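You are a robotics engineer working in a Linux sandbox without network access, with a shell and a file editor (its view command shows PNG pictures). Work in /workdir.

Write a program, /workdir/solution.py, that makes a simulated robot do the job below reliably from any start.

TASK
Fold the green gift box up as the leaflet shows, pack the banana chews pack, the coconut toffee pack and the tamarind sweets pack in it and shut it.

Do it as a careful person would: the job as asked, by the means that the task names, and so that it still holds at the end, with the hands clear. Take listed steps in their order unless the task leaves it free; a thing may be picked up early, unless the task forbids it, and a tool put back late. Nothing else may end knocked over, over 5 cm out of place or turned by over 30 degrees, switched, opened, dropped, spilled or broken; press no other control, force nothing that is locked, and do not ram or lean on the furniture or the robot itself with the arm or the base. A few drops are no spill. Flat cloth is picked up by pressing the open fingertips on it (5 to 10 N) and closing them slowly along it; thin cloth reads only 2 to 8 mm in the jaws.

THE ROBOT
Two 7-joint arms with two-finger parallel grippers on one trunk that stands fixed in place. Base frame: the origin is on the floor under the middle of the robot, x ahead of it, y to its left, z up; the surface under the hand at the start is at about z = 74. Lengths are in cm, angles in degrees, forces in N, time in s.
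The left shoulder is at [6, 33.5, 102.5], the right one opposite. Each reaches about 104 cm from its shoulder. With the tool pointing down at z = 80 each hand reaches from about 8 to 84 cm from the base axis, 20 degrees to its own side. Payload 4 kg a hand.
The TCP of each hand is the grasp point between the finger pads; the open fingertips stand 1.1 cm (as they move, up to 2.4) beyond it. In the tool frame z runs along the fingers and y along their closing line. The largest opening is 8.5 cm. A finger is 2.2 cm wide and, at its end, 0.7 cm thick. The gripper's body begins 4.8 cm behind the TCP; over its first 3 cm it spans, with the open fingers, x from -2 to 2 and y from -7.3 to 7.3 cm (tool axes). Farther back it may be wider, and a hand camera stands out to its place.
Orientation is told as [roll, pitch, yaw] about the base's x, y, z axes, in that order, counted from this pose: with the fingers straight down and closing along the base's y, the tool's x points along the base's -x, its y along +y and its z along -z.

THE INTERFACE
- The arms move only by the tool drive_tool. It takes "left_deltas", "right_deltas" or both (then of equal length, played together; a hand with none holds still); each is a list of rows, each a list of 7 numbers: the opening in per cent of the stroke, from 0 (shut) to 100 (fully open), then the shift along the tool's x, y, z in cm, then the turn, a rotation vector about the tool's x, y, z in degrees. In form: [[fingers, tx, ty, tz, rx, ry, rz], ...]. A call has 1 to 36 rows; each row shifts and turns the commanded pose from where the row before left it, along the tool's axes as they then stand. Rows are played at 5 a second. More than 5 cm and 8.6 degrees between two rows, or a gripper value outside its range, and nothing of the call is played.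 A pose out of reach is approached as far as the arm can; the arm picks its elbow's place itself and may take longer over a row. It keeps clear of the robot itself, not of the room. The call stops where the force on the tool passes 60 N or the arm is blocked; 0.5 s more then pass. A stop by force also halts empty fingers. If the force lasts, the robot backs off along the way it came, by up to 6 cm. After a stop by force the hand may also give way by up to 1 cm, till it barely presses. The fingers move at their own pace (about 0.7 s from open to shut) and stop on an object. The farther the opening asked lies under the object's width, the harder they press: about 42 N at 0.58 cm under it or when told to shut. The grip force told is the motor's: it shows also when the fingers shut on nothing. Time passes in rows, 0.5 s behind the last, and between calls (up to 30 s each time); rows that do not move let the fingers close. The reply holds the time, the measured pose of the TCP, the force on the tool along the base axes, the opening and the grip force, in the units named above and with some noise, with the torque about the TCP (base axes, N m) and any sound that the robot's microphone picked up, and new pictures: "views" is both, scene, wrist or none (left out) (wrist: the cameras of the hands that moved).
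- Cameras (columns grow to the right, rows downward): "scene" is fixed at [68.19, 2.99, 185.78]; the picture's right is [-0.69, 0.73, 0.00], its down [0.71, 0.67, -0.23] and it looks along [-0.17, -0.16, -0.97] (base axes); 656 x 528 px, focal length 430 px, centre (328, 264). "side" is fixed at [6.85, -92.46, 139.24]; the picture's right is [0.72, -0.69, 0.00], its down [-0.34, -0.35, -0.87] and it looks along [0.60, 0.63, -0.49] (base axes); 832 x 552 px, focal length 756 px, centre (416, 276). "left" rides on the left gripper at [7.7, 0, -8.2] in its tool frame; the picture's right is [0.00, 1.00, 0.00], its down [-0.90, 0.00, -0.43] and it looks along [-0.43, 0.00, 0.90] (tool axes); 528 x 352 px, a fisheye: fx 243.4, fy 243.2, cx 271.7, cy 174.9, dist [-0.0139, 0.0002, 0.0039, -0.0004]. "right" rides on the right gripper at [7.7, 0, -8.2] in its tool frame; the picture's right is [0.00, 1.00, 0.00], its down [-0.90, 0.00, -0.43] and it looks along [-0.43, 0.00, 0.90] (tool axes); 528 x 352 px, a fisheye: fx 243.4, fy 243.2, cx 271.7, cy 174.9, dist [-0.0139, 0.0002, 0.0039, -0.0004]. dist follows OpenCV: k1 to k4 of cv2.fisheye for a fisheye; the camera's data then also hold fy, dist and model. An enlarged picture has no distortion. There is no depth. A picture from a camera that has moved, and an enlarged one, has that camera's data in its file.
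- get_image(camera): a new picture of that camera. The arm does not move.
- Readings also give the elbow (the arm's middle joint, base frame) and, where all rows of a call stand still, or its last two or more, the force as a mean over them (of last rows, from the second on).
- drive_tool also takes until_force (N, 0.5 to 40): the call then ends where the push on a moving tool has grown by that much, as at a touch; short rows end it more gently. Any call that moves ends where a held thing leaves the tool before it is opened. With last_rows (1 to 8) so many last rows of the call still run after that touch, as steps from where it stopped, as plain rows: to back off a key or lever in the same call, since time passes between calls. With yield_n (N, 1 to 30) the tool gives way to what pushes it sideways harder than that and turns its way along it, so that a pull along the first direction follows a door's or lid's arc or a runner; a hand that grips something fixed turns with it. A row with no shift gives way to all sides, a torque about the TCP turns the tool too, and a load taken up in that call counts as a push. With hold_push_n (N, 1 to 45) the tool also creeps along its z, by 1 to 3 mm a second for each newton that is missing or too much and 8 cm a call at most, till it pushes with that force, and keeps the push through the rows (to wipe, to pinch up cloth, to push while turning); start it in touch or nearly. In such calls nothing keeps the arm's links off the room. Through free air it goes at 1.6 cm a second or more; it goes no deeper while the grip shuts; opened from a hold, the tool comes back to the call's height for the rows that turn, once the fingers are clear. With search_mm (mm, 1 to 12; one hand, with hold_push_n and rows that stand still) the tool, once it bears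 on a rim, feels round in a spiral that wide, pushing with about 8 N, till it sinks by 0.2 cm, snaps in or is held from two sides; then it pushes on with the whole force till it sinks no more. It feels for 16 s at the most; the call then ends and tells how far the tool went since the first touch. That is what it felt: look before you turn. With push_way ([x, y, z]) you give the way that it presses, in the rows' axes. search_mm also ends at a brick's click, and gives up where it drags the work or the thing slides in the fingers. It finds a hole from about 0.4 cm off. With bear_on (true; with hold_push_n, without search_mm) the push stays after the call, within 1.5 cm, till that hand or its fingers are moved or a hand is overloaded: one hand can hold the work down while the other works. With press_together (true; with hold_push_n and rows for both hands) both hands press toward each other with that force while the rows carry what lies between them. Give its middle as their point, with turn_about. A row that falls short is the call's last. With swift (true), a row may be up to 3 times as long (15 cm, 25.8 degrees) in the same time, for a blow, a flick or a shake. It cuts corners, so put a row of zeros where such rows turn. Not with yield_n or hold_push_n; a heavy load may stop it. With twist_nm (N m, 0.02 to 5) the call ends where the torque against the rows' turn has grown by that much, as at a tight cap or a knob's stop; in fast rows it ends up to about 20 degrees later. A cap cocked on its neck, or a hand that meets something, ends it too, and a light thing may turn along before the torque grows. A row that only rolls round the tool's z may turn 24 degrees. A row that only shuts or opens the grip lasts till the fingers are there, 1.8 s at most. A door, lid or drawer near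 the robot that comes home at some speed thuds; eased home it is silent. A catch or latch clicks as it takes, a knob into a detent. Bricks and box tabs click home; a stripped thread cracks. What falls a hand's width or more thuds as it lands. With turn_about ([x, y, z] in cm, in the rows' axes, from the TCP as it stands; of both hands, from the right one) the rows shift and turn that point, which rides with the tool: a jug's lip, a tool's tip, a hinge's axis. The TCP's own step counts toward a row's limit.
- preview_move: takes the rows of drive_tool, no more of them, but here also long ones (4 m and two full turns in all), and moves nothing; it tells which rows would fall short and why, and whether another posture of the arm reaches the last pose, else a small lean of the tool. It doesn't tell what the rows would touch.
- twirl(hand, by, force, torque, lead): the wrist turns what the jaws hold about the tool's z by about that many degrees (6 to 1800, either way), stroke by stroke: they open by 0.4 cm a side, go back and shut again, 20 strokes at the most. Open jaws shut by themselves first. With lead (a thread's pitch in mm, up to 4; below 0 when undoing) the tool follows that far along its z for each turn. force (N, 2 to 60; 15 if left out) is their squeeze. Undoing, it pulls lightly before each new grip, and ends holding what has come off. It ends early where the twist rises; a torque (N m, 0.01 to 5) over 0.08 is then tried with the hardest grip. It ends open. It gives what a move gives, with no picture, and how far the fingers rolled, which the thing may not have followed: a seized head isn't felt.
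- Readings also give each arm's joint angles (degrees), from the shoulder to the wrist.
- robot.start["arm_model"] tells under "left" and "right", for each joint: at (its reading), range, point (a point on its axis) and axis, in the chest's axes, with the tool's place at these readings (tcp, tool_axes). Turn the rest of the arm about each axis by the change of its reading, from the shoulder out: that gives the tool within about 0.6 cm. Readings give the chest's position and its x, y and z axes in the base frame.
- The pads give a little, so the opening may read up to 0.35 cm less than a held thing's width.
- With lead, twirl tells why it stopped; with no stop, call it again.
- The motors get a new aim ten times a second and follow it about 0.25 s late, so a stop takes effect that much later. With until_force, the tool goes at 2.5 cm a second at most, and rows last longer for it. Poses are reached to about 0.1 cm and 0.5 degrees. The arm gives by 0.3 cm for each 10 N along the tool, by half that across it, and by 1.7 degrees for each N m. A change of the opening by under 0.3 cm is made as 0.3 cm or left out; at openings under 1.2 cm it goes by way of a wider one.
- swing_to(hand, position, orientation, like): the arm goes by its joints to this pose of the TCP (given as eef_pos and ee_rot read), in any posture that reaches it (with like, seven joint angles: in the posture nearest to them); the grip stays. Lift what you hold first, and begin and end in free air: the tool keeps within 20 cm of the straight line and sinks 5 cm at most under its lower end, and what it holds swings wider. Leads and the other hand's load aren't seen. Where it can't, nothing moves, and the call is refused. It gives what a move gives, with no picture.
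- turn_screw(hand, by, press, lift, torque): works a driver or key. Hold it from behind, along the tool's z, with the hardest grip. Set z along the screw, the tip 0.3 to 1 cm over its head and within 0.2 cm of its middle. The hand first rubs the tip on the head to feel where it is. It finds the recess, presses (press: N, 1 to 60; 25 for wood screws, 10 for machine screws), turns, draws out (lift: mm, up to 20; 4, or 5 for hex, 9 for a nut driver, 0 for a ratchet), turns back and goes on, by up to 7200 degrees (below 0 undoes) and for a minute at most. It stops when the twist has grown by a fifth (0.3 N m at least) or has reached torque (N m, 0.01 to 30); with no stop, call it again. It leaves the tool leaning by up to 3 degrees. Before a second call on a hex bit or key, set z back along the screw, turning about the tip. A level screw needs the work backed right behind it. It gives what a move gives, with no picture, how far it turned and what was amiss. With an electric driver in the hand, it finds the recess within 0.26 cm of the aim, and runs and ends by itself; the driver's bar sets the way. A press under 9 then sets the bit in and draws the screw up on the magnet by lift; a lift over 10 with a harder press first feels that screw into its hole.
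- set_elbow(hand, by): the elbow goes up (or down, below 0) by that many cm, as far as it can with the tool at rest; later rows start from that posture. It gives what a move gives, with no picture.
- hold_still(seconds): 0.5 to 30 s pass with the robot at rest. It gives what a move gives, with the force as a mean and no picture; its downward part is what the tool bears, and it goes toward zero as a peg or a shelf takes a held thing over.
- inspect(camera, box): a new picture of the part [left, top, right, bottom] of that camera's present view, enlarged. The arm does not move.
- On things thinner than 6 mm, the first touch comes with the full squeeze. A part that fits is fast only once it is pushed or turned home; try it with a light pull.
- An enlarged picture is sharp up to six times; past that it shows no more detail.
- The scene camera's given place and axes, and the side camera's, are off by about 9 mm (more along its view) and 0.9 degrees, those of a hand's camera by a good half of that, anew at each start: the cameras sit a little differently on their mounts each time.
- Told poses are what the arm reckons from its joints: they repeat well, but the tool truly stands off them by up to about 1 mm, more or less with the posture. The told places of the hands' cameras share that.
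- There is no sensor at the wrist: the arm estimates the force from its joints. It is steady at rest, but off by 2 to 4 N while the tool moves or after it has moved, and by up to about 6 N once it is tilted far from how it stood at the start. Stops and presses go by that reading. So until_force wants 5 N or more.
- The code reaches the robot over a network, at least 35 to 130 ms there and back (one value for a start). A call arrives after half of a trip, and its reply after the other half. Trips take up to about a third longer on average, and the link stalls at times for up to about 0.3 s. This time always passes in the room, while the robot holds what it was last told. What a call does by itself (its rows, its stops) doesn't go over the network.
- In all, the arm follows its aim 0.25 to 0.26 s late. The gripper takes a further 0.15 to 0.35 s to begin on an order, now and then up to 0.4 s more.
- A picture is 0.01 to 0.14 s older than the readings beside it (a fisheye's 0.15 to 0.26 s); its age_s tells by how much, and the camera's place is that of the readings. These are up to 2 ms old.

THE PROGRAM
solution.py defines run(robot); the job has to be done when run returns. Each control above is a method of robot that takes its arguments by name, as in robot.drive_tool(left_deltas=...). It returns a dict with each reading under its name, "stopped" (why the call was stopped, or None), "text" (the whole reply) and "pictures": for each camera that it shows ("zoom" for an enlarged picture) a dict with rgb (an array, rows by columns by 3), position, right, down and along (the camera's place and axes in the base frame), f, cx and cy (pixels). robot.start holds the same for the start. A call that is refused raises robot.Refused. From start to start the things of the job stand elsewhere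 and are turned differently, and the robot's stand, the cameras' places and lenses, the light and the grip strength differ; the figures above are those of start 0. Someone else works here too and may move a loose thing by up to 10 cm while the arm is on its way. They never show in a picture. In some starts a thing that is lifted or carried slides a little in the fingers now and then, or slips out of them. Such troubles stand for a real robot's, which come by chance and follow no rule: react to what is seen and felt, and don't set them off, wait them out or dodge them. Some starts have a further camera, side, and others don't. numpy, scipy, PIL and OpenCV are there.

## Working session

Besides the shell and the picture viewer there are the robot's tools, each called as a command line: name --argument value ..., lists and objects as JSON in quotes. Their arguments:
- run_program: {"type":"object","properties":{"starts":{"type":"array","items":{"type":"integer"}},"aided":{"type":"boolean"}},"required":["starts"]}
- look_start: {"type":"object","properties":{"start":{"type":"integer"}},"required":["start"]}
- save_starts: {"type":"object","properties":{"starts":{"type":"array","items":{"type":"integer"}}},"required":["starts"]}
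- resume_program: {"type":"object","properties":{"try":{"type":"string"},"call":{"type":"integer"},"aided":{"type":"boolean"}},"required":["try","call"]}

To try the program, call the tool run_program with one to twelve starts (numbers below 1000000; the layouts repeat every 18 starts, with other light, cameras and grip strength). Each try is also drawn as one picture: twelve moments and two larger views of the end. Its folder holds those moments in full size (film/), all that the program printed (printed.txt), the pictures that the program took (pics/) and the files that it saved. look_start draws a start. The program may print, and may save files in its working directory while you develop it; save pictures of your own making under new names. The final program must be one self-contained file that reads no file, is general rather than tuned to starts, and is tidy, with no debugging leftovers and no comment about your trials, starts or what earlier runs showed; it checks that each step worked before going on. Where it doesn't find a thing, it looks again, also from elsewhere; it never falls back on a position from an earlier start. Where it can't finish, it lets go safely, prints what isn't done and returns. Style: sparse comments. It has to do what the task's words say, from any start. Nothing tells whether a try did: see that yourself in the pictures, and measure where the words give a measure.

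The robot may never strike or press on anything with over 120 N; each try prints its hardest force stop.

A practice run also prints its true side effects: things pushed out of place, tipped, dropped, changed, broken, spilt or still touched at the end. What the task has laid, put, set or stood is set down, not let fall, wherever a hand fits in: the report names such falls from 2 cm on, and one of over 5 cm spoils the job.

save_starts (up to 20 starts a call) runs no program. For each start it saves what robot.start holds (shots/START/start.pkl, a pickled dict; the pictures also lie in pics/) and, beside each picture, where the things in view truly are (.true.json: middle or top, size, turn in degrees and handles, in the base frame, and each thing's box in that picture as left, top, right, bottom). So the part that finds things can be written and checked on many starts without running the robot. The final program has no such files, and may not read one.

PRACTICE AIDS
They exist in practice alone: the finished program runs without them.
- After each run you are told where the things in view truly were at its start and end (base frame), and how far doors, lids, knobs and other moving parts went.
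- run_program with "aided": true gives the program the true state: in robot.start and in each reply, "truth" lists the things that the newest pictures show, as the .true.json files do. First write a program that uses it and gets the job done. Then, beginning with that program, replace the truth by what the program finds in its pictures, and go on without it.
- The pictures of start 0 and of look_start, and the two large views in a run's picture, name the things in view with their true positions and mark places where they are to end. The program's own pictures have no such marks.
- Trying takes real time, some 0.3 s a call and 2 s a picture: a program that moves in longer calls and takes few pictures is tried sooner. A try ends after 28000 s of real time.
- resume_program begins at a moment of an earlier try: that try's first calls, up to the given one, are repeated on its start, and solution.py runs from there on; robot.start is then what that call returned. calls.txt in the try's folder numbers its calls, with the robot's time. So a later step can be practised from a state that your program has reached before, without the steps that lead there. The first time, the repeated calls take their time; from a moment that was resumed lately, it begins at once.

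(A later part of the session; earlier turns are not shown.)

```bash
cd /workdir; wc -l dev/*.py; cat dev/job.py
```

```text
   193 dev/core.py
    80 dev/dbg.py
     9 dev/ed.py
     4 dev/env.py
     1 dev/head.py
   773 dev/job.py
    10 dev/joints.py
   108 dev/kin.py
   126 dev/lid.py
    61 dev/mock.py
    13 dev/mont.py
   226 dev/ops.py
    78 dev/plan.py
    25 dev/replay.py
   265 dev/see.py
    12 dev/tail.py
    23 dev/viz.py
  2007 total


HOME = (1, 34, -35, 80, 20, 72, 142)
SURVEY = ((42, 28), (60, 20), (40, 45))
TRIES = 2
HINGE = vec(0, 6.65, 6.65)
PLUMB = aim(W, -V)
SLOTS = {'banana': -6.1, 'coconut': 6.2, 'tamarind': 0}


def drop_off(name):
    """As near to a pack's slot as the open jaws fit between the walls."""
    return np.clip(SLOTS[name], -3.5, 3.5)


def lid_axes(rise):
    """Along the lid from its hinge, and its inward normal."""
    return -V * cosd(rise) + W * sind(rise), -V * sind(rise) - W * cosd(rise)


def straddle(first, second, up, cam, step=1.2):
    """Jaws whose fingertips' inner edges stand at the two points."""
    across = unit(second - first)
    up = unit(up - across * (up @ across))
    side = np.cross(across, up)
    return Pose((first + second) / 2, aim(up, side * np.sign(side @ cam)), np.linalg.norm(second - first), step)


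def scoop(s, u, v, length, cam):
    """Open jaws whose lower finger slides along the table under a raised flap."""
    axes = aim(tilt(54, s * U), cam)
    finger = vec(0, -np.sign(axes[2, 1]) * 3.83, -0.33)
    return [Pose((s * (u + out), v, w), axes, 7, step, finger)
            for out, w, step in ((length + 2, 6, 3), (length + 1.5, 0.65, 1.5), (3.6, 0.65, 0.8))]


def over_wall(s, at, gap, lean, back, step):
    """Jaws astride a side wall, leaning out and back; `at` is the inner fingertip's low corner."""
    axes = aim(tilt(lean, s * U), V) @ turn(V, back)
    return Pose(vec(s, 1, 1) * at, axes, gap, step, (-1.1, np.sign(axes[0, 1]) * -s * gap / 2, 0))


def clamp(s, w, gap, step=0.3, back=38):
    return over_wall(s, (10.53 - gap / 2, 2.2, w), gap, 0, back, step)


class Job(Arms):
    def __init__(self, robot):
        super().__init__(robot)
        self.mounts = {camera: np.zeros(6) for camera in ('scene', *HANDS)}
        self.place, self.folds, self.locked = None, {}, {}
        self.packs, self.stowed, self.carrier = {}, [], None
        self.to_do = ['fold the box', *(f'put the {name} pack in' for name in SLOTS), 'shut the lid']

    # Looking

    def view(self, camera):
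        return View(self.call('get_image', camera=camera)['pictures'][camera], self.mounts[camera])

    def close_up(self):
        seen = self.overview.pixels(faces(self.place, self.folds).reshape(-1, 3))
        size = self.overview.rgb.shape[1::-1]
        box = np.clip([seen.min(0) - 35, seen.max(0) + 35], 0, size).astype(int)
        return View(self.call('inspect', camera='scene', box=box.ravel().tolist())['pictures']['zoom'], self.mounts['scene'])

    def views(self):
        return [self.close_up()] + [self.view(hand) for hand in HANDS]

    def look(self, expected=None):
        """Finds the box anew and measures its walls, its lid and the folds that are expected to have changed."""
        expected = expected or {}
        loose = [name for name in {**expected, 'front': 0, 'back': 0, 'lid': 0} if name not in self.locked]
        shapes = [{**self.folds, **change, **self.locked} for change in ([expected, {}] if expected else [{}])]
        for again in (False, True):
            views, place = self.views(), self.place
            if again:
                shifts = [(x, y, yaw) for x in range(-12, 13, 3) for y in range(-12, 13, 3) for yaw in (-12, 0, 12)]
                place = likeliest(views, [(place + shift, shapes[0]) for shift in shifts])[0]
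            place, folds, agreement = likeliest(views, [fit(views, place, shape, loose) for shape in shapes])
            self.seen(views, loose, agreement, place, folds)  #D
            if agreement > 0.55 if again else agreement > 0.75 and np.linalg.norm((place - self.place)[:2]) < 2:
                self.place, self.folds = place, folds
                self.set_frame(*place)
                return
        raise Failed('the box was not made out in the pictures')

    def look_at_lid(self, expected):
        self.move({'left': [Pose((-1, -6, 27), aim(tilt(22, -V), -V), STROKE)],
                   'right': [Pose((19, 11, 28), aim(tilt(12, U), -V), STROKE)]})
        self.look(expected)
        self.stand_by()

    def survey(self):
        """Finds the blank and the packs, from further places if need be."""
        self.both(lambda s: [self.here(HAND[s], W * max(0, 36 - self.tip(HAND[s])[2]), STROKE)])
        views = []
        for x, y in SURVEY:
            for s, hand in HAND.items():
                self.swing(hand, (x, -s * y, TABLE + 38), DOWN, HOME)
            fresh = [self.view(camera) for camera in self.mounts]
            self.overview = fresh[0]
            views += fresh
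            place, share = find_blank(views)
            if share < 0.6:
                continue
            self.place = fit(views, place, {}, calibrate=True)[0]
            for name in PACKS:
                match, place = find_pack(fresh, name, taken=self.packs.values()) if name not in self.packs else (0, None)
                if match > 0.6:
                    self.packs[name] = place
                if match: self.found(name, match, place)  #D
            if len(self.packs) == len(PACKS):
                self.seen(views, (), share)  #D
                return views
        raise Failed('the box or a pack was not found')

    def find_flat(self):
        views = [self.view(hand) for hand in HANDS]
        place, share = find_blank(views)
        if share < 0.5:
            views.append(self.view('scene'))
            place, share = find_blank(views)
        self.place, _, agreement = fit(views, place, {})
        self.set_frame(*self.place)
        self.seen(views, (), agreement); log('   share', share)  #D

    def calibrate(self):
        """Sets the cameras' mounts right by views of the flat blank from three sides."""
        views = []
        for cam, u, v in ((lambda s: -V, 15, 6), (lambda s: -s * U, 19, 6), (lambda s: V, 13, 6)):
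            self.both(lambda s: [Pose((s * u, v, 20), aim(W, cam(s)), STROKE)])
            views += [self.view(hand) for hand in HANDS]
        self.both(lambda s: [Pose((s * 19, 3, 20), aim(W, -s * U), STROKE)])
        self.stand_by()
        views += self.views()
        self.place, _, agreement = fit(views, self.place, {}, calibrate=True)
        self.set_frame(*self.place)
        self.seen(views, (), agreement)  #D
        return agreement > 0.7

    def flipped(self, hand):
        return self.state[hand + '_joint angles'][5] < 0

    def stand_by(self):
        if not self.both(lambda s: [Pose((s * 22, -4, 17), PLUMB, STROKE)], may_stop=True) or any(map(self.flipped, HANDS)):
            self.back_off()
        self.anchor(*HANDS)

    def let_go(self):
        """Sets a carried pack down, frees the card and draws both hands clear, wherever they are."""
        if self.carrier:
            self.set_down()
        for hand in sorted(HANDS, key=lambda hand: -self.tip(hand)[2]):
            gap = min(max(self.gap[hand], self.width(hand) + 1.5), STROKE)
            self.go(hand, *[self.here(hand, gap=gap)] * 4, self.here(hand, self.here(hand).axes[:, 2] * -7, gap, 1), may_stop=True)
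            self.go(hand, self.here(hand, W * max(0, 33 - self.tip(hand)[2])), may_stop=True)

    def back_off(self):
        """Goes to stand by on a way high over the box, where a flipped wrist can be swung back."""
        self.let_go()
        self.set_frame(*self.place)
        for s, hand in HAND.items():
            above = Pose((s * 22, -4, 33), PLUMB, STROKE, 4)
            if self.flipped(hand) or not self.go(hand, above, may_stop=True) or self.flipped(hand):
                self.swing(hand, self.origin + self.axes @ above.tcp, self.axes @ PLUMB, HOME)
        self.both(lambda s: [Pose((s * 22, -4, 17), PLUMB, STROKE)])

    # The packs

    def grip_axes(self, s, place):
        """Tool axes for a pack, in its own frame; the hand leans back for a far one."""
        along = turn(W, place[2])[:2, 0]
        back = np.sign(along @ (shoulder(s) - place[:2]))
        wrist = lambda lean: np.linalg.norm(place[:2] + along * back * 31 * sind(lean) - shoulder(s))
        lean = next((lean for lean in (0, 10, 20, 30) if wrist(lean) < 69), 36)
        return aim(tilt(lean, back * U), U * np.sign(along @ (-0.35, s)))

    def sight_pack(self, s, name):
        """Hovers over a pack until it is seen right below the hand."""
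        hand, others = HAND[s], [place for other, place in self.packs.items() if other != name]
        for height in (13, 13, 22, 13, 17, 13):
            was = self.packs[name]
            self.set_frame(*was)
            axes = self.grip_axes(s, was)
            self.go(hand, Pose(-axes[:, 2] * height, axes, STROKE, 4))
            self.anchor(hand)
            match, place = find_pack([self.view(hand)], name, was, (14, 14), taken=others)
            self.found(name, match, place)  #D
            if match > 0.47 and np.linalg.norm((place - was)[:2]) < 2.5 and abs(wrap(place[2] - was[2], 180)) < 15:
                self.packs[name] = place
                return
            if match < 0.6:
                match, place = max((match, place), find_pack([self.view('scene'), self.view(HAND[-s])], name, taken=others),
                                   key=lambda found: found[0])
                self.found(name, match, place)  #D
            if match > 0.55:
                self.packs[name] = place
        raise Failed(f'the {name} pack was not found')

    def pick(self, s, name, height=0.7):
        """Grips a pack across its width; tells where the fingertips are, in the pack's frame."""
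        hand, width = HAND[s], PACKS[name][1]
        for _ in range(4):
            self.sight_pack(s, name)
            self.set_frame(*self.packs[name])
            inside = bool(self.locked) and np.all(np.abs(self.in_box(self.packs[name])[:2]) < (10.5, 6.5))
            axes, gap = self.grip_axes(s, self.packs[name]), width + 0.7 if inside else 8.2
            at = W * (height + 0.8 * abs(axes[2, 0]) + CARD * inside)
            self.go(hand, Pose(W * (8 if inside else 4), axes, gap))
            if self.go(hand, Pose(at + W * 0.2, axes, gap, 1.5), until_force=12, may_stop=True):
                self.go(hand, *[Pose(at, axes, width - 0.5)] * 4)
                self.show('gripped', hand)  #D
                if self.holds(hand, name):
                    self.carrier = s
                    return at - W * CARD * inside
            self.go(hand, *[self.here(hand, gap=gap)] * 3, self.here(hand, W * 9, gap))
        raise Failed(f'the {name} pack could not be gripped')

    def holds(self, hand, name):
        return abs(self.width(hand) - PACKS[name][1]) < 0.35

    def release(self, spare):
        hand, self.carrier = HAND[self.carrier], None
        gap = min(self.width(hand) + spare, STROKE)
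        self.go(hand, *[self.here(hand, gap=gap)] * 3, self.here(hand, W * 2.5, gap))

    def set_down(self):
        """Puts what is carried on the table, clear of the box."""
        s, hand = self.carrier, HAND[self.carrier]
        self.set_frame(*self.place)
        u, v, w = self.tip(hand)
        if self.locked and abs(u) < 18 and abs(v) < 14:
            self.go(hand, *[self.here(hand, shift) for shift in ((0, 0, 9.5 - w), (0, -2 - v, 9.5 - w), (s * 20 - u, -2 - v, 9.5 - w))])
        self.go(hand, self.here(hand, W * (0.6 - self.tip(hand)[2])), until_force=10, may_stop=True)
        self.release(2)

    def side_of(self, name):
        return -1 if self.packs[name][1] > 0 else 1

    def clear_the_way(self, table, room):
        def in_the_way(name):
            far = np.linalg.norm(self.packs[name][:2] - shoulder(self.side_of(name))) > 70
            return far or room[cell(pack_corners(name, self.packs[name]))].min() <= 2

        for name in sorted(PACKS, key=lambda name: -abs(self.packs[name][1])):
            for _ in range(3):
                if not in_the_way(name):
                    break
                s = self.side_of(name)
                spot = parking_place(name, self.packs, table, room, s)
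                self.park(s, name, spot)
                if np.linalg.norm((self.packs[name] - spot)[:2]) < 1.5:
                    break
            else:
                raise Failed(f'the {name} pack could not be moved out of the way')

    def park(self, s, name, spot):
        hand, width = HAND[s], PACKS[name][1]
        at = self.pick(s, name)
        axes = self.here(hand).axes
        self.go(hand, self.here(hand, W * 3.5, step=1.5))
        self.set_frame(*spot[:2], np.round(self.packs[name][2] / 180) * 180)
        if self.holds(hand, name):
            self.go(hand, Pose(at + W * 3.5, axes, width - 0.5))
            self.packs[name] = spot
            self.go(hand, Pose(at, axes, width - 0.5, 1), until_force=10, may_stop=True)
        self.show(f'parked {spot}', hand)  #D
        self.release(2.5)
        self.go(hand, self.here(hand, W * 9))
        self.sight_pack(s, name)

    def place_in_box(self, s, name):
        """Sets a pack down between the walls and, but for the middle one, slides it aside."""
        hand, width, u = HAND[s], PACKS[name][1], SLOTS[name]
        height = self.pick(s, name, 0.7 if u else 1.15)[2] + CARD
        at, over = drop_off(name), height + 8
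        pose = lambda u, w, gap, step=3.0, v=0.4: Pose((u, v, w), PLUMB, gap, step)

        def carry(*poses):
            self.go(hand, *poses)
            self.anchor(hand)
            if not self.holds(hand, name):
                self.carrier = None
                raise Failed(f'the {name} pack slipped out')

        carry(self.here(hand, W * 8))
        self.set_frame(*self.place)
        if abs(self.tip(hand)[0]) > 11:
            carry(pose(s * 19, over, width - 0.5, v=-8))
            self.look()
            carry(pose(s * 14, over, width - 0.5, v=-12), pose(at, over, width - 0.5, v=-12))
        carry(pose(at, over, width - 0.5))
        match, place = find_pack([self.view(hand)], name, self.measured(hand)[0], (3, 3), over - height + CARD)
        self.found(name, match, place)  #D
        slid = self.in_box(place)[1] - 0.4 if match > 0.5 else 0
        self.go(hand, *[pose(at, w, width - 0.5, 1, 0.4 - slid) for w in (over, height)], until_force=10, may_stop=True)
        self.show('down', hand)  #D
        if self.tip(hand)[2] > height + 1.6:
            raise Failed(f'the {name} pack met something')
        self.release(0.6)
        if u:
            behind = lambda middle, clear: middle - np.sign(u) * (width / 2 + clear)
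            self.go(hand, *[pose(behind(at, 1.6), 4, 0)] * 2, pose(behind(at, 1.6), 1.1, 0, 1.5),
                    pose(behind(u, 1.1), 1.1, 0, 0.7), pose(behind(at, 1.6), 1.5, 0))
        self.go(hand, self.here(hand, W * 10))

    def in_box(self, place):
        """A place (x, y, yaw), told from the box."""
< truncated lines 327-522 >
...urn Pose(vec(10.5, -6.65, 0.15) + radial * 3.6 + out * 2.4, aim(out * cosd(14) + radial * sind(14), radial), gap, step)

        self.both(lambda s: [Pose((19 * s + 3, -9, 13), PLUMB)])
        if self.folds.get(('front ear', 1), 0) < 20:
            self.press('left', -2, -8.5, aim(tilt(10, -V), -V), STROKE, 1.4)
            self.pry(1, 10.5, -9.5, 6.2, -V)
            self.unpress('left')
        self.press('left', -1, 1.8, aim(tilt(6, -V), -V), STROKE, 1.7)
        self.go('right', *scoop(1, 10.5, -10.3, 6.2, -V), ear(0, 1.6, 0.5), *[ear(0)] * 4)
        self.show('ear', 'right')  #D
        self.check_grip('right')
        self.go('right', *[ear(a) for a in range(5, 151, 5)])
        self.show('150', 'right', 1)  #D
        self.wait(20)
        self.go('right', *[ear(a) for a in range(145, 84, -5)])
        self.go('right', *[self.here('right', gap=4)] * 4, self.here('right', self.here('right').axes[:, 2] * -7, 4))
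        self.unpress('left')
        self.go('right', Pose((24, -5, 14), aim(tilt(42, U), -V)))

    def sweep_ear(self, s, t):
        """A fingertip sweeps the front (t = -1) or back (t = 1) ear round its crease, well past square."""
        def pose(a, radius=4.8, clear=0.0, w=0.0, step=1.2):
            along, outer = vec(s * cosd(a), -t * sind(a), 0), vec(s * sind(a), t * cosd(a), 0)
            axes = aim(tilt(42, s * U) - V * (np.interp(a, (70, 140), (0, 0.35)) if t > 0 else 0), -V)
            thick = np.abs(axes[:, :2].T @ outer) @ (1.1, 0.65)
            return Pose(vec(s * 10.5, t * 6.75, 1.1 + w) + along * radius + outer * (0.15 + thick + clear), axes, 0, step)

        self.go(HAND[s], pose(-22, 7.5, 1, 8, 3), pose(-22, 7.5, 1, 0, 2), pose(-22, 5.3, 1),
                *[pose(a, np.interp(a, (30, 90), (5.3, 4.8))) for a in range(-22, 155, 8)], pose(155))
        self.wait(4)
        self.go(HAND[s], *[pose(a, step=2) for a in range(155, 59, -15)], pose(60, 6, 1.5, 1, 2), pose(60, 9, 2, 9, 3))

    def turn_ears_in(self, s):
        self.go(HAND[s], Pose((s * 24, -3, 12), aim(tilt(42, s * U), -V)))
        self.press(HAND[-s], -s * 3, -0.5, aim(tilt(6, -V), -V), 7, 1.4)
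        self.sweep_ear(s, -1)
        self.sweep_ear(s, 1)
        self.unpress(HAND[-s])

    def raise_side(self, s):
        """Creases the inner wall, lifts the side flap by it and pushes the outer wall upright."""
        hand, creased = HAND[s], self.folds.get(('inner', s), 0) > 20

        def under(u, w, step=1.0):
            return Pose(vec(s * u, 0, w) - vec(s * cosd(54), 0, -sind(54)) * 3.5, aim(tilt(54, s * U), -V), 7, step)

        def push(u, w, step=1.0, lean=42):
            return Pose((s * u, 0, w), aim(tilt(lean, s * U), -s * U), 0, step)

        self.move({hand: [Pose((s * 26, 0, 12), PLUMB)], HAND[-s]: [Pose((-s * 8, 0, 14), aim(tilt(10, -s * U), s * U - V), 3)]})
        self.press(HAND[-s], -s * 3.7, 0.3, aim(tilt(20, -s * U), s * U), 2, 1.5)
        if not creased:
            self.pry(s, 18, 0, 6.3, -V)
        # On an arc round the outer wall's crease the fingertip need not slide on the card.
        radius = 7 if creased else 8
        self.go(hand, under(26.5, 6, 3), under(25.5, 0.7, 2), *[under(10.83 + radius * cosd(a), radius * sind(a)) for a in range(5, 66, 15)])
        self.show('under', hand)  #D
        self.wait(1)
        self.go(hand, under(17, 7.3, 2), under(24, 8, 2), push(24, 7, 2), push(21, 3.3, 2, 52),
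                push(18, 3.5, 1, 52), push(16, 5.2, 1, 50), push(13.8, 6.6, 1, 46), push(11.3, 7.3))
        self.wait(3)
        self.go(hand, push(12.5, 7.6, 0.6), push(18.5, 8, 2), Pose((s * 24, 0, 12), aim(tilt(30, s * U), -V), 5))
        self.unpress(HAND[-s])

    def roll_side(self, s):
        """Rolls the inner wall down over the ears and clamps it against the outer wall."""
        hand, helper = HAND[s], HAND[-s]

        def roll(u, w, gap, lean, step=1.0, back=27):
            return over_wall(s, (u, 1, w), gap, lean, back, step)

        def hold(w, gap, step=0.25):
            return Pose((-s * 10.5, 0, w), aim(W, s * U), gap, step)

        self.move({hand: [Pose((s * 26, 0, 13), aim(tilt(50, s * U), -V), 3)], helper: [hold(14, STROKE, 3)]})
        if self.locked:
            self.go(helper, hold(8, 4.4, 2), hold(5.8, 4.4, 0.4))
        else:
            # Closing on the far ears' top edges draws the front and back walls upright.
            self.go(helper, hold(7.8, STROKE, 2), hold(6.6, STROKE, 0.5), hold(6.2, 7), hold(5.8, 5.5), *[hold(5.6, 4.4)] * 2)
        self.show('drawn', helper, 1)  #D
        self.go(hand, Pose((s * 23, 0, 9), aim(tilt(50, s * U), W), 3), roll(18.5, 10, 5, 50, 2, 10), roll(14, 11, 6.5, 50, 1.5, 20),
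                roll(9.8, 10.8, 6.5, 50), roll(7.2, 9.3, 6.4, 48), roll(6.3, 7.4, 5.9, 36), roll(6.5, 5.8, 5.1, 26),
                roll(7.1, 4.3, 4.15, 16), roll(8.2, 3.2, 2.9, 7, back=29), roll(9, 2.6, 2.2, 0, back=32))
        self.show('down', hand, 1)  #D
        self.go(hand, over_wall(s, (9, 2.2, 2.4), 2.2, 0, 38, 0.7), clamp(s, 2.4, 1.5), *[clamp(s, 2.4, 0.2)] * 5)
        self.show('clamp', hand, 1)  #D
        self.go(helper, self.here(helper, W * 2, step=0.7), self.here(helper, W * 7))
        self.press_home(s)

    def press_home(self, s):
        """The jaws' linkage bears on the wall's top while they work the inner wall's tabs into their slots."""
        hand, clicks = HAND[s], self.clicks
        self.go(hand, clamp(s, 2.4, 1.2))
        for depth in (-0.7, -0.9, -0.9, -1.0, -1.0):
            for w, gap, step in ((1.1, 1.2, 0.3), (1.1, 0.6, 0.3), (depth, 0.6, 0.25), (depth, 1.3, 0.25), (depth, 1.3, 0.3)):
                self.go(hand, clamp(s, w, gap, step), may_stop=True)
            self.show('pressed', hand)  #D
            if self.clicks > clicks:
                self.locked.update({(name, s): 90 for name in ('outer', 'top', 'inner', 'front ear', 'back ear')}, front=90, back=90)
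                break
        self.go(hand, clamp(s, 2.4, 1.3, 0.6), *[clamp(s, 2.4, 4, 0.6)] * 4, clamp(s, 5, 4, 1.5, 30), clamp(s, 10, 4, 2, 30))
        self.back_off()

    def press_again(self, s):
        self.go(HAND[s], Pose((s * 20, 0, 14), aim(W, -s * U), 6), clamp(s, 11, 6, 2, 10), clamp(s, 5, 6, 1, 20), clamp(s, 2.4, 5),
                *[clamp(s, 2.4, 0.2)] * 5)
        self.press_home(s)

    def crease_wings(self):
        """Both hands grip the lid's wings and fold them in, each in turn past square."""
        def pose(s, fold, gap, lift=0, step=1.5, rise=100):
            along, inward = lid_axes(rise)
            out = s * U * cosd(fold) + inward * sind(fold)
            axes = turn(U, max(0, rise - 97)) @ aim(along + out * 0.25, -out)
            return Pose(HINGE + s * 9.7 * U + along * (8.3 + lift) + out * 3.3, axes, gap, step)

        found = {s: np.clip(self.folds.get(('wing', s), 0), 0, 70) for s in HAND}
        rise = 90 - self.folds['lid']
        self.both(lambda s: [Pose((s * 17, 5, 23), aim(W, -s * U), 8), pose(s, found[s], 8, 6, 3, rise), pose(s, found[s], 8, rise=rise),
                             pose(s, found[s], 4, rise=rise / 2 + 50), pose(s, found[s], 2), *[pose(s, found[s], 0)] * 4])
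        self.show('wings', HANDS, 1)  #D
        self.check_grip(*HANDS)
        self.both(lambda s: [pose(s, a, 0) for a in np.linspace(found[s], 80, 11)])
        for first in HAND:
            self.both(lambda s: [pose(s, a if s == first else 85, 0) for a in range(88, 121, 8)])
            self.wait(3)
            self.both(lambda s: [pose(s, a if s == first else 85, 0) for a in range(112, 85, -8)])
        self.both(lambda s: [pose(s, a, 0, rise=105) for a in (80, 72, 64)] + [pose(s, 64, 3, rise=105)] * 4
                  + [pose(s, 64, 3, 5, rise=105), Pose((s * 20, 3, 23), aim(W, -s * U), 3)])

    def pinch_wings(self):
        """Pinches the wings flat against the lid, from where they spring back to square."""
        along, inward = lid_axes(93 - self.folds['lid'])

        def pose(s, out, front, back, step=1.0):
            at = HINGE + s * (9.7 + out) * U + along * 7.3
            return straddle(at - inward * (0.15 + back), at + inward * front, s * U + along * 0.65, along, step)

        away = lambda s: Pose((s * 22, 3, 24), aim(tilt(20, s * U), -s * U), 4)
        self.both(lambda s: [away(s), pose(s, 8, 3.2, 1.5, 3), pose(s, 4, 3.2, 1.5), pose(s, 0.3, 3.3, 1.2), pose(s, -2.2, 3, 0.3),
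                             pose(s, -2.9, 2.2, 0), *[pose(s, -3, 1.55, 0)] * 2])
        self.show('pinched', HANDS, 1)  #D
        self.wait(6)
        self.both(lambda s: [pose(s, -2.8, 2.5, 0), pose(s, -2, 3.3, 0), pose(s, 0, 3.3, 0), pose(s, 3, 3.3, 1, 1.5),
                             pose(s, 9, 3.3, 1, 3), away(s)])

    def hold_wall(self):
        axes = aim(tilt(24, -V), -V)
        self.go('right', Pose((16, -4, 16), axes, 4), Pose((10.5, -3, 9), axes, 4), Pose((10.5, -1.5, 4.3), axes, 4, 1.5),
                *[Pose((10.5, -1.5, 4.3), axes, 0)] * 3)
        self.show('holds', 'right')  #D

    def free_wall(self):
        self.go('right', *[self.here('right', gap=4)] * 3, self.here('right', W * 6, 4))

    def crease_tuck(self):
        """The left hand grips the tuck flap and overbends it while the right holds the box."""
        def pose(rise, fold, gap, lift=0, step=1.5, back=0):
            along, inward = lid_axes(rise)
            out = along * cosd(fold) + inward * sind(fold)
            up = out * cosd(25) - U * sind(25)
            return Pose(HINGE + along * 12.95 + out * 2.8 - U * 2 + up * lift - inward * back, aim(up, U), gap, step)

        bent = lambda fold: pose(np.interp(fold, (20, 136), (96, 148)), fold, 0)
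        self.hold_wall()
        self.go('left', Pose((-14, 8, 29), aim(W, U), STROKE), pose(96, 0, STROKE, 6, 3, 2.8), pose(96, 0, STROKE, back=2.8),
                pose(96, 0, 4, back=1), *[pose(96, 0, 0)] * 4)
        self.show('tuck', 'left', 1)  #D
        self.check_grip(*HANDS)
        self.go('left', *[bent(a) for a in range(8, 137, 8)])
        self.show('folded', 'left', 1)  #D
        self.wait(4)
        self.go('left', *[bent(a) for a in range(128, 79, -8)], pose(118, 76, 0), *[pose(118, 76, 3)] * 4, pose(118, 76, 3, 4.5, 2),
                Pose((-12, 2, 26), aim(W, U), 3))
        self.free_wall()

    def tip_lid(self):
        """A fingertip pushes the lid from behind until it stays about upright."""
        pose = lambda u, v, w, step=3.0: Pose((u, v, w), aim(tilt(25, -U), U), 0, step)
        self.go('left', pose(-19, 3, 20), pose(-18, 16.5, 17), pose(0, 16.5, 17), pose(0, 6.8, 17, 1.2))
        self.wait(2)
        self.go('left', pose(0, 12, 17.5, 1.2), pose(-17, 12, 20), pose(-19, 2, 20))

    def shut(self):
        """Jaws astride the tuck's crease keep it folded in while they bring the lid down."""
        def astride(rise):
            along, inward = lid_axes(rise)
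            fold = np.interp(rise, (35, 70, 105), (113, 108, 116))
            crease, down = HINGE + along * 12.95, along * cosd(fold) + inward * sind(fold)
            on_lid = crease - along * np.interp(rise, (40, 80, 105), (5, 2.3, 1.3)) - inward * 0.15
            on_tuck = crease + down * np.interp(rise, (25, 60), (3, 3.6)) + (along * sind(fold) - inward * cosd(fold)) * 0.15
            return straddle(on_lid, on_tuck, W - U * 0.25, U, 1)

        def on_top(rise):
            along, inward = lid_axes(rise)
            at = HINGE + along * 8.2 - inward * 0.15
            return straddle(at, at - V * 6.8 + W * 0.3, W, U, 0.4)

        def over(v, w, step=3.0):
            return Pose(HINGE + lid_axes(first)[0] * 12.95 + (0, v, w), aim(W, U), 5, step)

        first = 95 if self.folds['lid'] < 10 else 90 - min(self.folds['lid'], 90)
        self.go('left', Pose((-12, 4, 26), aim(W, U), 5), over(-0.2, 4.5))
        if first > 25:
            self.go('left', over(-0.5, 2, 1), over(-0.8, -0.5, 1),
                    *[astride(rise) for rise in (*range(95, 29, -5), 27, 24, 20, 17) if rise <= first + 3])
        self.show('low', 'left', 1)  #D
        self.go('left', *[on_top(rise) for rise in (17, 12, 6, 0, -3)])
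        self.show('shut', 'left')  #D
        self.wait(15)
        self.go('left', self.here('left', W * 3, step=0.5), self.here('left', (-12, 0, 10)))

    def fold(self, what, step, wanted, others=None, look=None):
        """Does a step until the `wanted` folds are seen within their (least, usual, most) angles."""
        for _ in range(TRIES):
            try:
                step()
                self.stand_by()
            except Failed as trouble:
                log('TROUBLE', what, trouble); self.show('trouble', j=True)  #D
                self.back_off()
            (look or self.look)({**{name: usual for name, (_, usual, _) in wanted.items()}, **(others or {})})
            if all(least < self.folds[name] < most for name, (least, _, most) in wanted.items()):
                return
            log('NOT DONE', what)  #D
        raise Failed(f'could not {what}')

    def lock_side(self, s):
        def roll_or_press():
            (self.press_again if self.folds['outer', s] > 80 else self.roll_side)(s)

        self.fold('raise a side', lambda: self.raise_side(s), {('outer', s): (30, 48, 75)}, {('inner', s): 33})
        for _ in range(TRIES):
            self.fold('roll a side in', roll_or_press, {('outer', s): (80, 90, 110)}, {('top', s): 90, ('inner', s): 90})
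            if ('inner', s) in self.locked:
                return
        raise Failed("a side wall's tabs did not click home")

    def fold_walls(self):
        self.fold('raise the back wall', self.raise_back, {'back': (65, 86, 120)},
                  {'lid': -17, ('wing', -1): 4, ('back ear', -1): -24, ('back ear', 1): -24})
        self.fold('raise the front wall', self.raise_front, {'front': (65, 84, 120)}, {('front ear', -1): -16, ('front ear', 1): 0})
        for s in (1, -1):
            self.fold('turn the ears in', lambda: self.turn_ears_in(s), {(ear, s): (65, 88, 115) for ear in ('front ear', 'back ear')})
        for s in HAND:
            self.lock_side(s)

    def fold_lid(self):
        wings = lambda *angles: {('wing', s): angles for s in HAND}
        self.fold('crease the wings', self.crease_wings, wings(45, 64, 110), {'lid': -15}, self.look_at_lid)
        self.fold('fold the wings in', self.pinch_wings, wings(85, 93, 120), {'lid': -17}, self.look_at_lid)
        self.fold('crease the tuck flap', self.crease_tuck, {'tuck': (55, 76, 120)}, {'lid': -28}, self.look_at_lid)

    def close(self):
        for name in self.stowed[:-1]:
            self.settle(name)
        self.fold('stand the lid up', self.tip_lid, {'lid': (-15, -6, 15)}, look=self.look_at_lid)
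        self.fold('shut the lid', self.shut, {'lid': (85, 90, 180)}, {'tuck': 90})

    def work(self):
        self.lay_out()
        if ONLY_LAYOUT: return  #D
        self.fold_walls()
        self.fold_lid()
        self.to_do.pop(0)
        for name in SLOTS:
            self.stow(name)
            self.to_do.pop(0)
        self.close()
```

```bash
cd /workdir; sed -n 325,525p dev/job.py
```

```text
            self.show('felt', hand, 1)  #D
            if self.holds(hand, name):
                self.carrier = s
                self.go(hand, Pose(vec(s * 20, -2, 13) - away * 2, aim(tilt(30, -away), -V), width - 0.5))
                self.packs[name] = vec(*self.measured(hand)[0][:2], self.place[2] + 90)
                self.set_down()
                self.show('laid', hand, 1)  #D
                self.go(hand, self.here(hand, W * 9))
                break
        self.stand_by()

    def sight_in_box(self, s, name):
        self.go(HAND[s], Pose((SLOTS[name] * 0.6, -1, 15), PLUMB, STROKE))
        above, others = self.view(HAND[s]), [place for other, place in self.packs.items() if other != name]
        self.stand_by()
        self.look()
        match, place = find_pack([above], name, self.place, (6, 10), CARD, others)
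        self.found(name, match, place)  #D
        if match > 0.42:
            self.packs[name] = place
            log('   in box', self.in_box(place))  #D
        return match > 0.42

    def nudge(self, s, name, goal):
        """A fingertip, lightly on a pack's top, slides it along the box's floor."""
        u, v, _ = self.in_box(self.packs[name])
        start, way = vec(np.clip(u, -5.2, 5.2), v, CARD + PACK_HEIGHT - 0.25), vec(goal - u, 0.4 - v, 0)
        end = start + way * 1.1 + unit(way) * 0.15
        self.go(HAND[s], Pose(start + W * 12, PLUMB))
        self.anchor(HAND[s])
        self.go(HAND[s], Pose(start + W, PLUMB, 0, 2), *[Pose(at, PLUMB, 0, 0.3) for at in (start, end, end + W)], Pose(end + W * 12, PLUMB))
        self.packs[name] = self.packs[name] + self.axes @ way

    def settle(self, name):
        """Slides a pack in the box to its place if need be; tells whether it lies well."""
        s = self.side_of(name)
        for spare_tries in (2, 1, 0):
            if not self.sight_in_box(s, name):
                return False
            if self.lies_well(name) or not spare_tries:
                return self.lies_well(name)
            self.nudge(s, name, SLOTS[name])

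    def stow(self, name):
        for spare_tries in (3, 2, 1, 0):
            s, set_down = self.side_of(name), True
            try:
                self.place_in_box(s, name)
            except Failed as trouble:
                log('TROUBLE', trouble); self.show('trouble', j=True)  #D
                set_down, u = False, self.in_box(self.measured(HAND[s])[0])[0]
                self.back_off()
                self.look()
                if abs(u) < 5:
                    self.take_off_wall(s, name, u)
            if (set_down or not spare_tries) and self.settle(name):
                self.stowed.append(name)
                return
            if self.sight_in_box(s, name):
                # A pack that fell in or lies askew is gripped anew, where the fingers have room.
                self.nudge(s, name, drop_off(name))
                self.stand_by()
        raise Failed(f'the {name} pack could not be put in the box')

    # The flat blank

    def drag(self, goal):
        """Two fingertips slide the blank toward a place; it follows them by about three fifths."""
        spin, shift = wrap(goal[2] - self.place[2]), self.axes.T @ vec(*(goal - self.place)[:2], 0)
        share = 1.65 * min(1, 25 / max(abs(spin), 0.1), 7 / max(np.linalg.norm(shift), 0.1))
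        spin, shift = spin * share, shift * share
        steps = int(max(abs(spin) / 4, np.linalg.norm(shift) / 1.2, 1))

        def pose(s, t, w, step=3.0):
            first = vec(0, 1.5, 0) - shift * 0.2 + turn(W, -spin / 2) @ self.axes.T @ V * -s * 12
            at = lambda t: shift * t + turn(W, spin * t) @ first
            # Leaning back, the fingertips ride over the creases.
            return Pose(at(t) + W * w, aim(tilt(8, at(0) - at(1)), self.axes.T @ -U), 0, step)

        self.both(lambda s: [pose(s, 0, 7, 4), pose(s, 0, 1.3, 2), pose(s, 0, -0.15, 0.5)], may_stop=True)
        self.both(lambda s: [pose(s, t, -0.15) for t in np.arange(1, steps + 1) / steps], may_stop=True)
        self.show(f'dragged {shift} {spin:.0f}')  #D
        self.both(lambda s: [self.here(HAND[s], W * 1.5, step=0.7), self.here(HAND[s], W * 18, STROKE, 4)])
        self.anchor(*HANDS)
        self.find_flat()

    def slide(self, route):
        self.set_frame(*self.place)
        for stop in route:
            near, turned, strokes = (1.2, 2.5, 8) if stop is route[-1] else (3.5, 10, 2)
            for _ in range(strokes):
                if np.linalg.norm((stop - self.place)[:2]) < near and abs(wrap(stop[2] - self.place[2])) < turned:
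                    break
                self.drag(stop)
        if np.linalg.norm((route[-1] - self.place)[:2]) > 3 or abs(wrap(route[-1][2] - self.place[2])) > 5:
            raise Failed('the blank could not be slid into place')

    def lay_out(self):
        views = self.survey()
        route = plan_route(self.place, table_top(views, self.place, self.packs.values(), 1))
        table = table_top(views, self.place, self.packs.values(), 2)
        room = needed_room(self.place, route)
        self.planned(table, route, room)  #D
        self.clear_the_way(table, room)
        self.slide(route)
        if not self.calibrate():
            self.find_flat()
            self.slide(route[-1:])
            if not self.calibrate():
                raise Failed('the blank was not made out in the pictures')

    # Folding

    def press(self, hand, u, v, axes, gap, depth):
        """Holds the card down with the fingertips."""
        at = vec(u, v, CARD + 0.77 * abs(axes[2, 0]))
        self.go(hand, Pose(at - axes[:, 2] * 10, axes, gap), Pose(at + W * 0.8, axes, gap), Pose(at - W * depth, axes, gap, 0.5))
        self.show('hold', hand)  #D

    def unpress(self, hand):
        self.go(hand, self.here(hand, W * 2.2, step=0.7), self.here(hand, W * 2.2 - self.here(hand).axes[:, 2] * 9))

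    def check_grip(self, *hands):
        if min(map(self.width, hands)) < CARD / 2:
            raise Failed('the card is not in the jaws')

    def pry(self, s, u, v, length, cam):
        """A fingertip butts against a flat flap's edge and carries it up round its crease at u."""
        hand, axes = HAND[s], aim(W, cam)
        pose = lambda out, w, step: Pose((s * (u + out), v, w), axes, 0, step, axes.T @ U * -s * 0.65)
        self.go(hand, pose(length + 1, 8, 3))
        for depth in (0.2, 0.35, 0.5):
            self.go(hand, pose(length + 1, 0.8, 2))
            self.anchor(hand)
            self.go(hand, pose(length + 1, -depth, 0.35), pose(length - 0.9, -depth, 0.35))
            radius = s * self.tip(hand)[0] - u - 1.35
            self.show(f'edge {radius + 0.7 - length:.2f}', hand)  #D
            if self.tip(hand)[2] < 0.2 and radius > length - 1.4:
                break
            self.go(hand, self.here(hand, W * 1.2))
        else:
            raise Failed('the fingertip did not catch the edge')
        self.go(hand, *[pose(radius * cosd(a) + 0.13 * sind(a), 0.15 + radius * sind(a) - 0.13 * cosd(a) - 0.2 * max(0, 1 - a / 10), 0.6)
                        for a in range(0, 73, 4)])
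        self.show('pried', hand)  #D
        self.wait(1)
        self.go(hand, self.here(hand, (s * 0.7, 0, 1.2), step=0.7), self.here(hand, (s * 3, 0, 4)))

    def raise_back(self):
        """The left hand takes the lid by its wing and overbends the back wall."""
        def wing(wall, fold, lid, gap=0, step=1.5):
            axes = turn(U, wall + lid)
            crease = vec(0, 6.65, 0.15) + turn(U, wall) @ V * 6.5 + axes @ vec(-9.7, 5.85, 0)
            out = axes @ vec(-cosd(fold), 0, sind(fold))
            return Pose(crease + out * 2, aim(out, axes @ V), gap, step)

        self.go('left', Pose((-17, 20, 10), aim(W, U)))
        if self.folds.get(('wing', -1), 0) < 20:
            self.press('right', 4, 20.5, aim(tilt(20, -V), -V), STROKE, 1.4)
            self.pry(-1, 9.7, 20.5, 5.5, V)
            self.unpress('right')
        self.press('right', -3, -3.5, aim(tilt(33, -V), -V), STROKE, 1.5)
        self.go('left', *scoop(-1, 9.7, 19, 5.5, V), wing(0, 45, 0, 1.6, 0.5), *[wing(0, 45, 0)] * 4)
        self.show('wing', 'left')  #D
        self.check_grip('left')
        self.go('left', *[wing(a, np.interp(a, (5, 70, 120, 160), (45, 0, 0, -20)), np.interp(a, (100, 160), (0, -50)))
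                          for a in range(5, 161, 5)])
        self.show('160', 'left', 1)  #D
        self.wait(25)
        self.go('left', *[wing(a, np.interp(a, (85, 160), (5, -20)), np.interp(a, (85, 160), (-15, -50))) for a in range(155, 84, -5)])
        self.go('left', *[self.here('left', gap=5)] * 4, self.here('left', U * -7, 5))
        self.unpress('right')
        self.go('left', Pose((-22, 0, 16), aim(tilt(30, -U), U)))

    def raise_front(self):
        """The right hand takes the front wall by its ear and overbends it."""
        def ear(wall, gap=0, step=1.5):
            fold, radial = np.interp(wall, (0, 90, 160), (42, 0, -40)), turn(-U, wall) @ -V
            out = turn(-U, wall) @ vec(cosd(fold), 0, sind(fold))
            return Pose(vec(10.5, -6.65, 0.15) + radial * 3.6 + out * 2.4, aim(out * cosd(14) + radial * sind(14), radial), gap, step)

        self.both(lambda s: [Pose((19 * s + 3, -9, 13), PLUMB)])
        if self.folds.get(('front ear', 1), 0) < 20:
            self.press('left', -2, -8.5, aim(tilt(10, -V), -V), STROKE, 1.4)
            self.pry(1, 10.5, -9.5, 6.2, -V)
            self.unpress('left')
        self.press('left', -1, 1.8, aim(tilt(6, -V), -V), STROKE, 1.7)
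        self.go('right', *scoop(1, 10.5, -10.3, 6.2, -V), ear(0, 1.6, 0.5), *[ear(0)] * 4)
        self.show('ear', 'right')  #D
        self.check_grip('right')
        self.go('right', *[ear(a) for a in range(5, 151, 5)])
        self.show('150', 'right', 1)  #D
        self.wait(20)
        self.go('right', *[ear(a) for a in range(145, 84, -5)])
        self.go('right', *[self.here('right', gap=4)] * 4, self.here('right', self.here('right').axes[:, 2] * -7, 4))
        self.unpress('left')
        self.go('right', Pose((24, -5, 14), aim(tilt(42, U), -V)))

    def sweep_ear(self, s, t):
        """A fingertip sweeps the front (t = -1) or back (t = 1) ear round its crease, well past square."""
        def pose(a, radius=4.8, clear=0.0, w=0.0, step=1.2):
```

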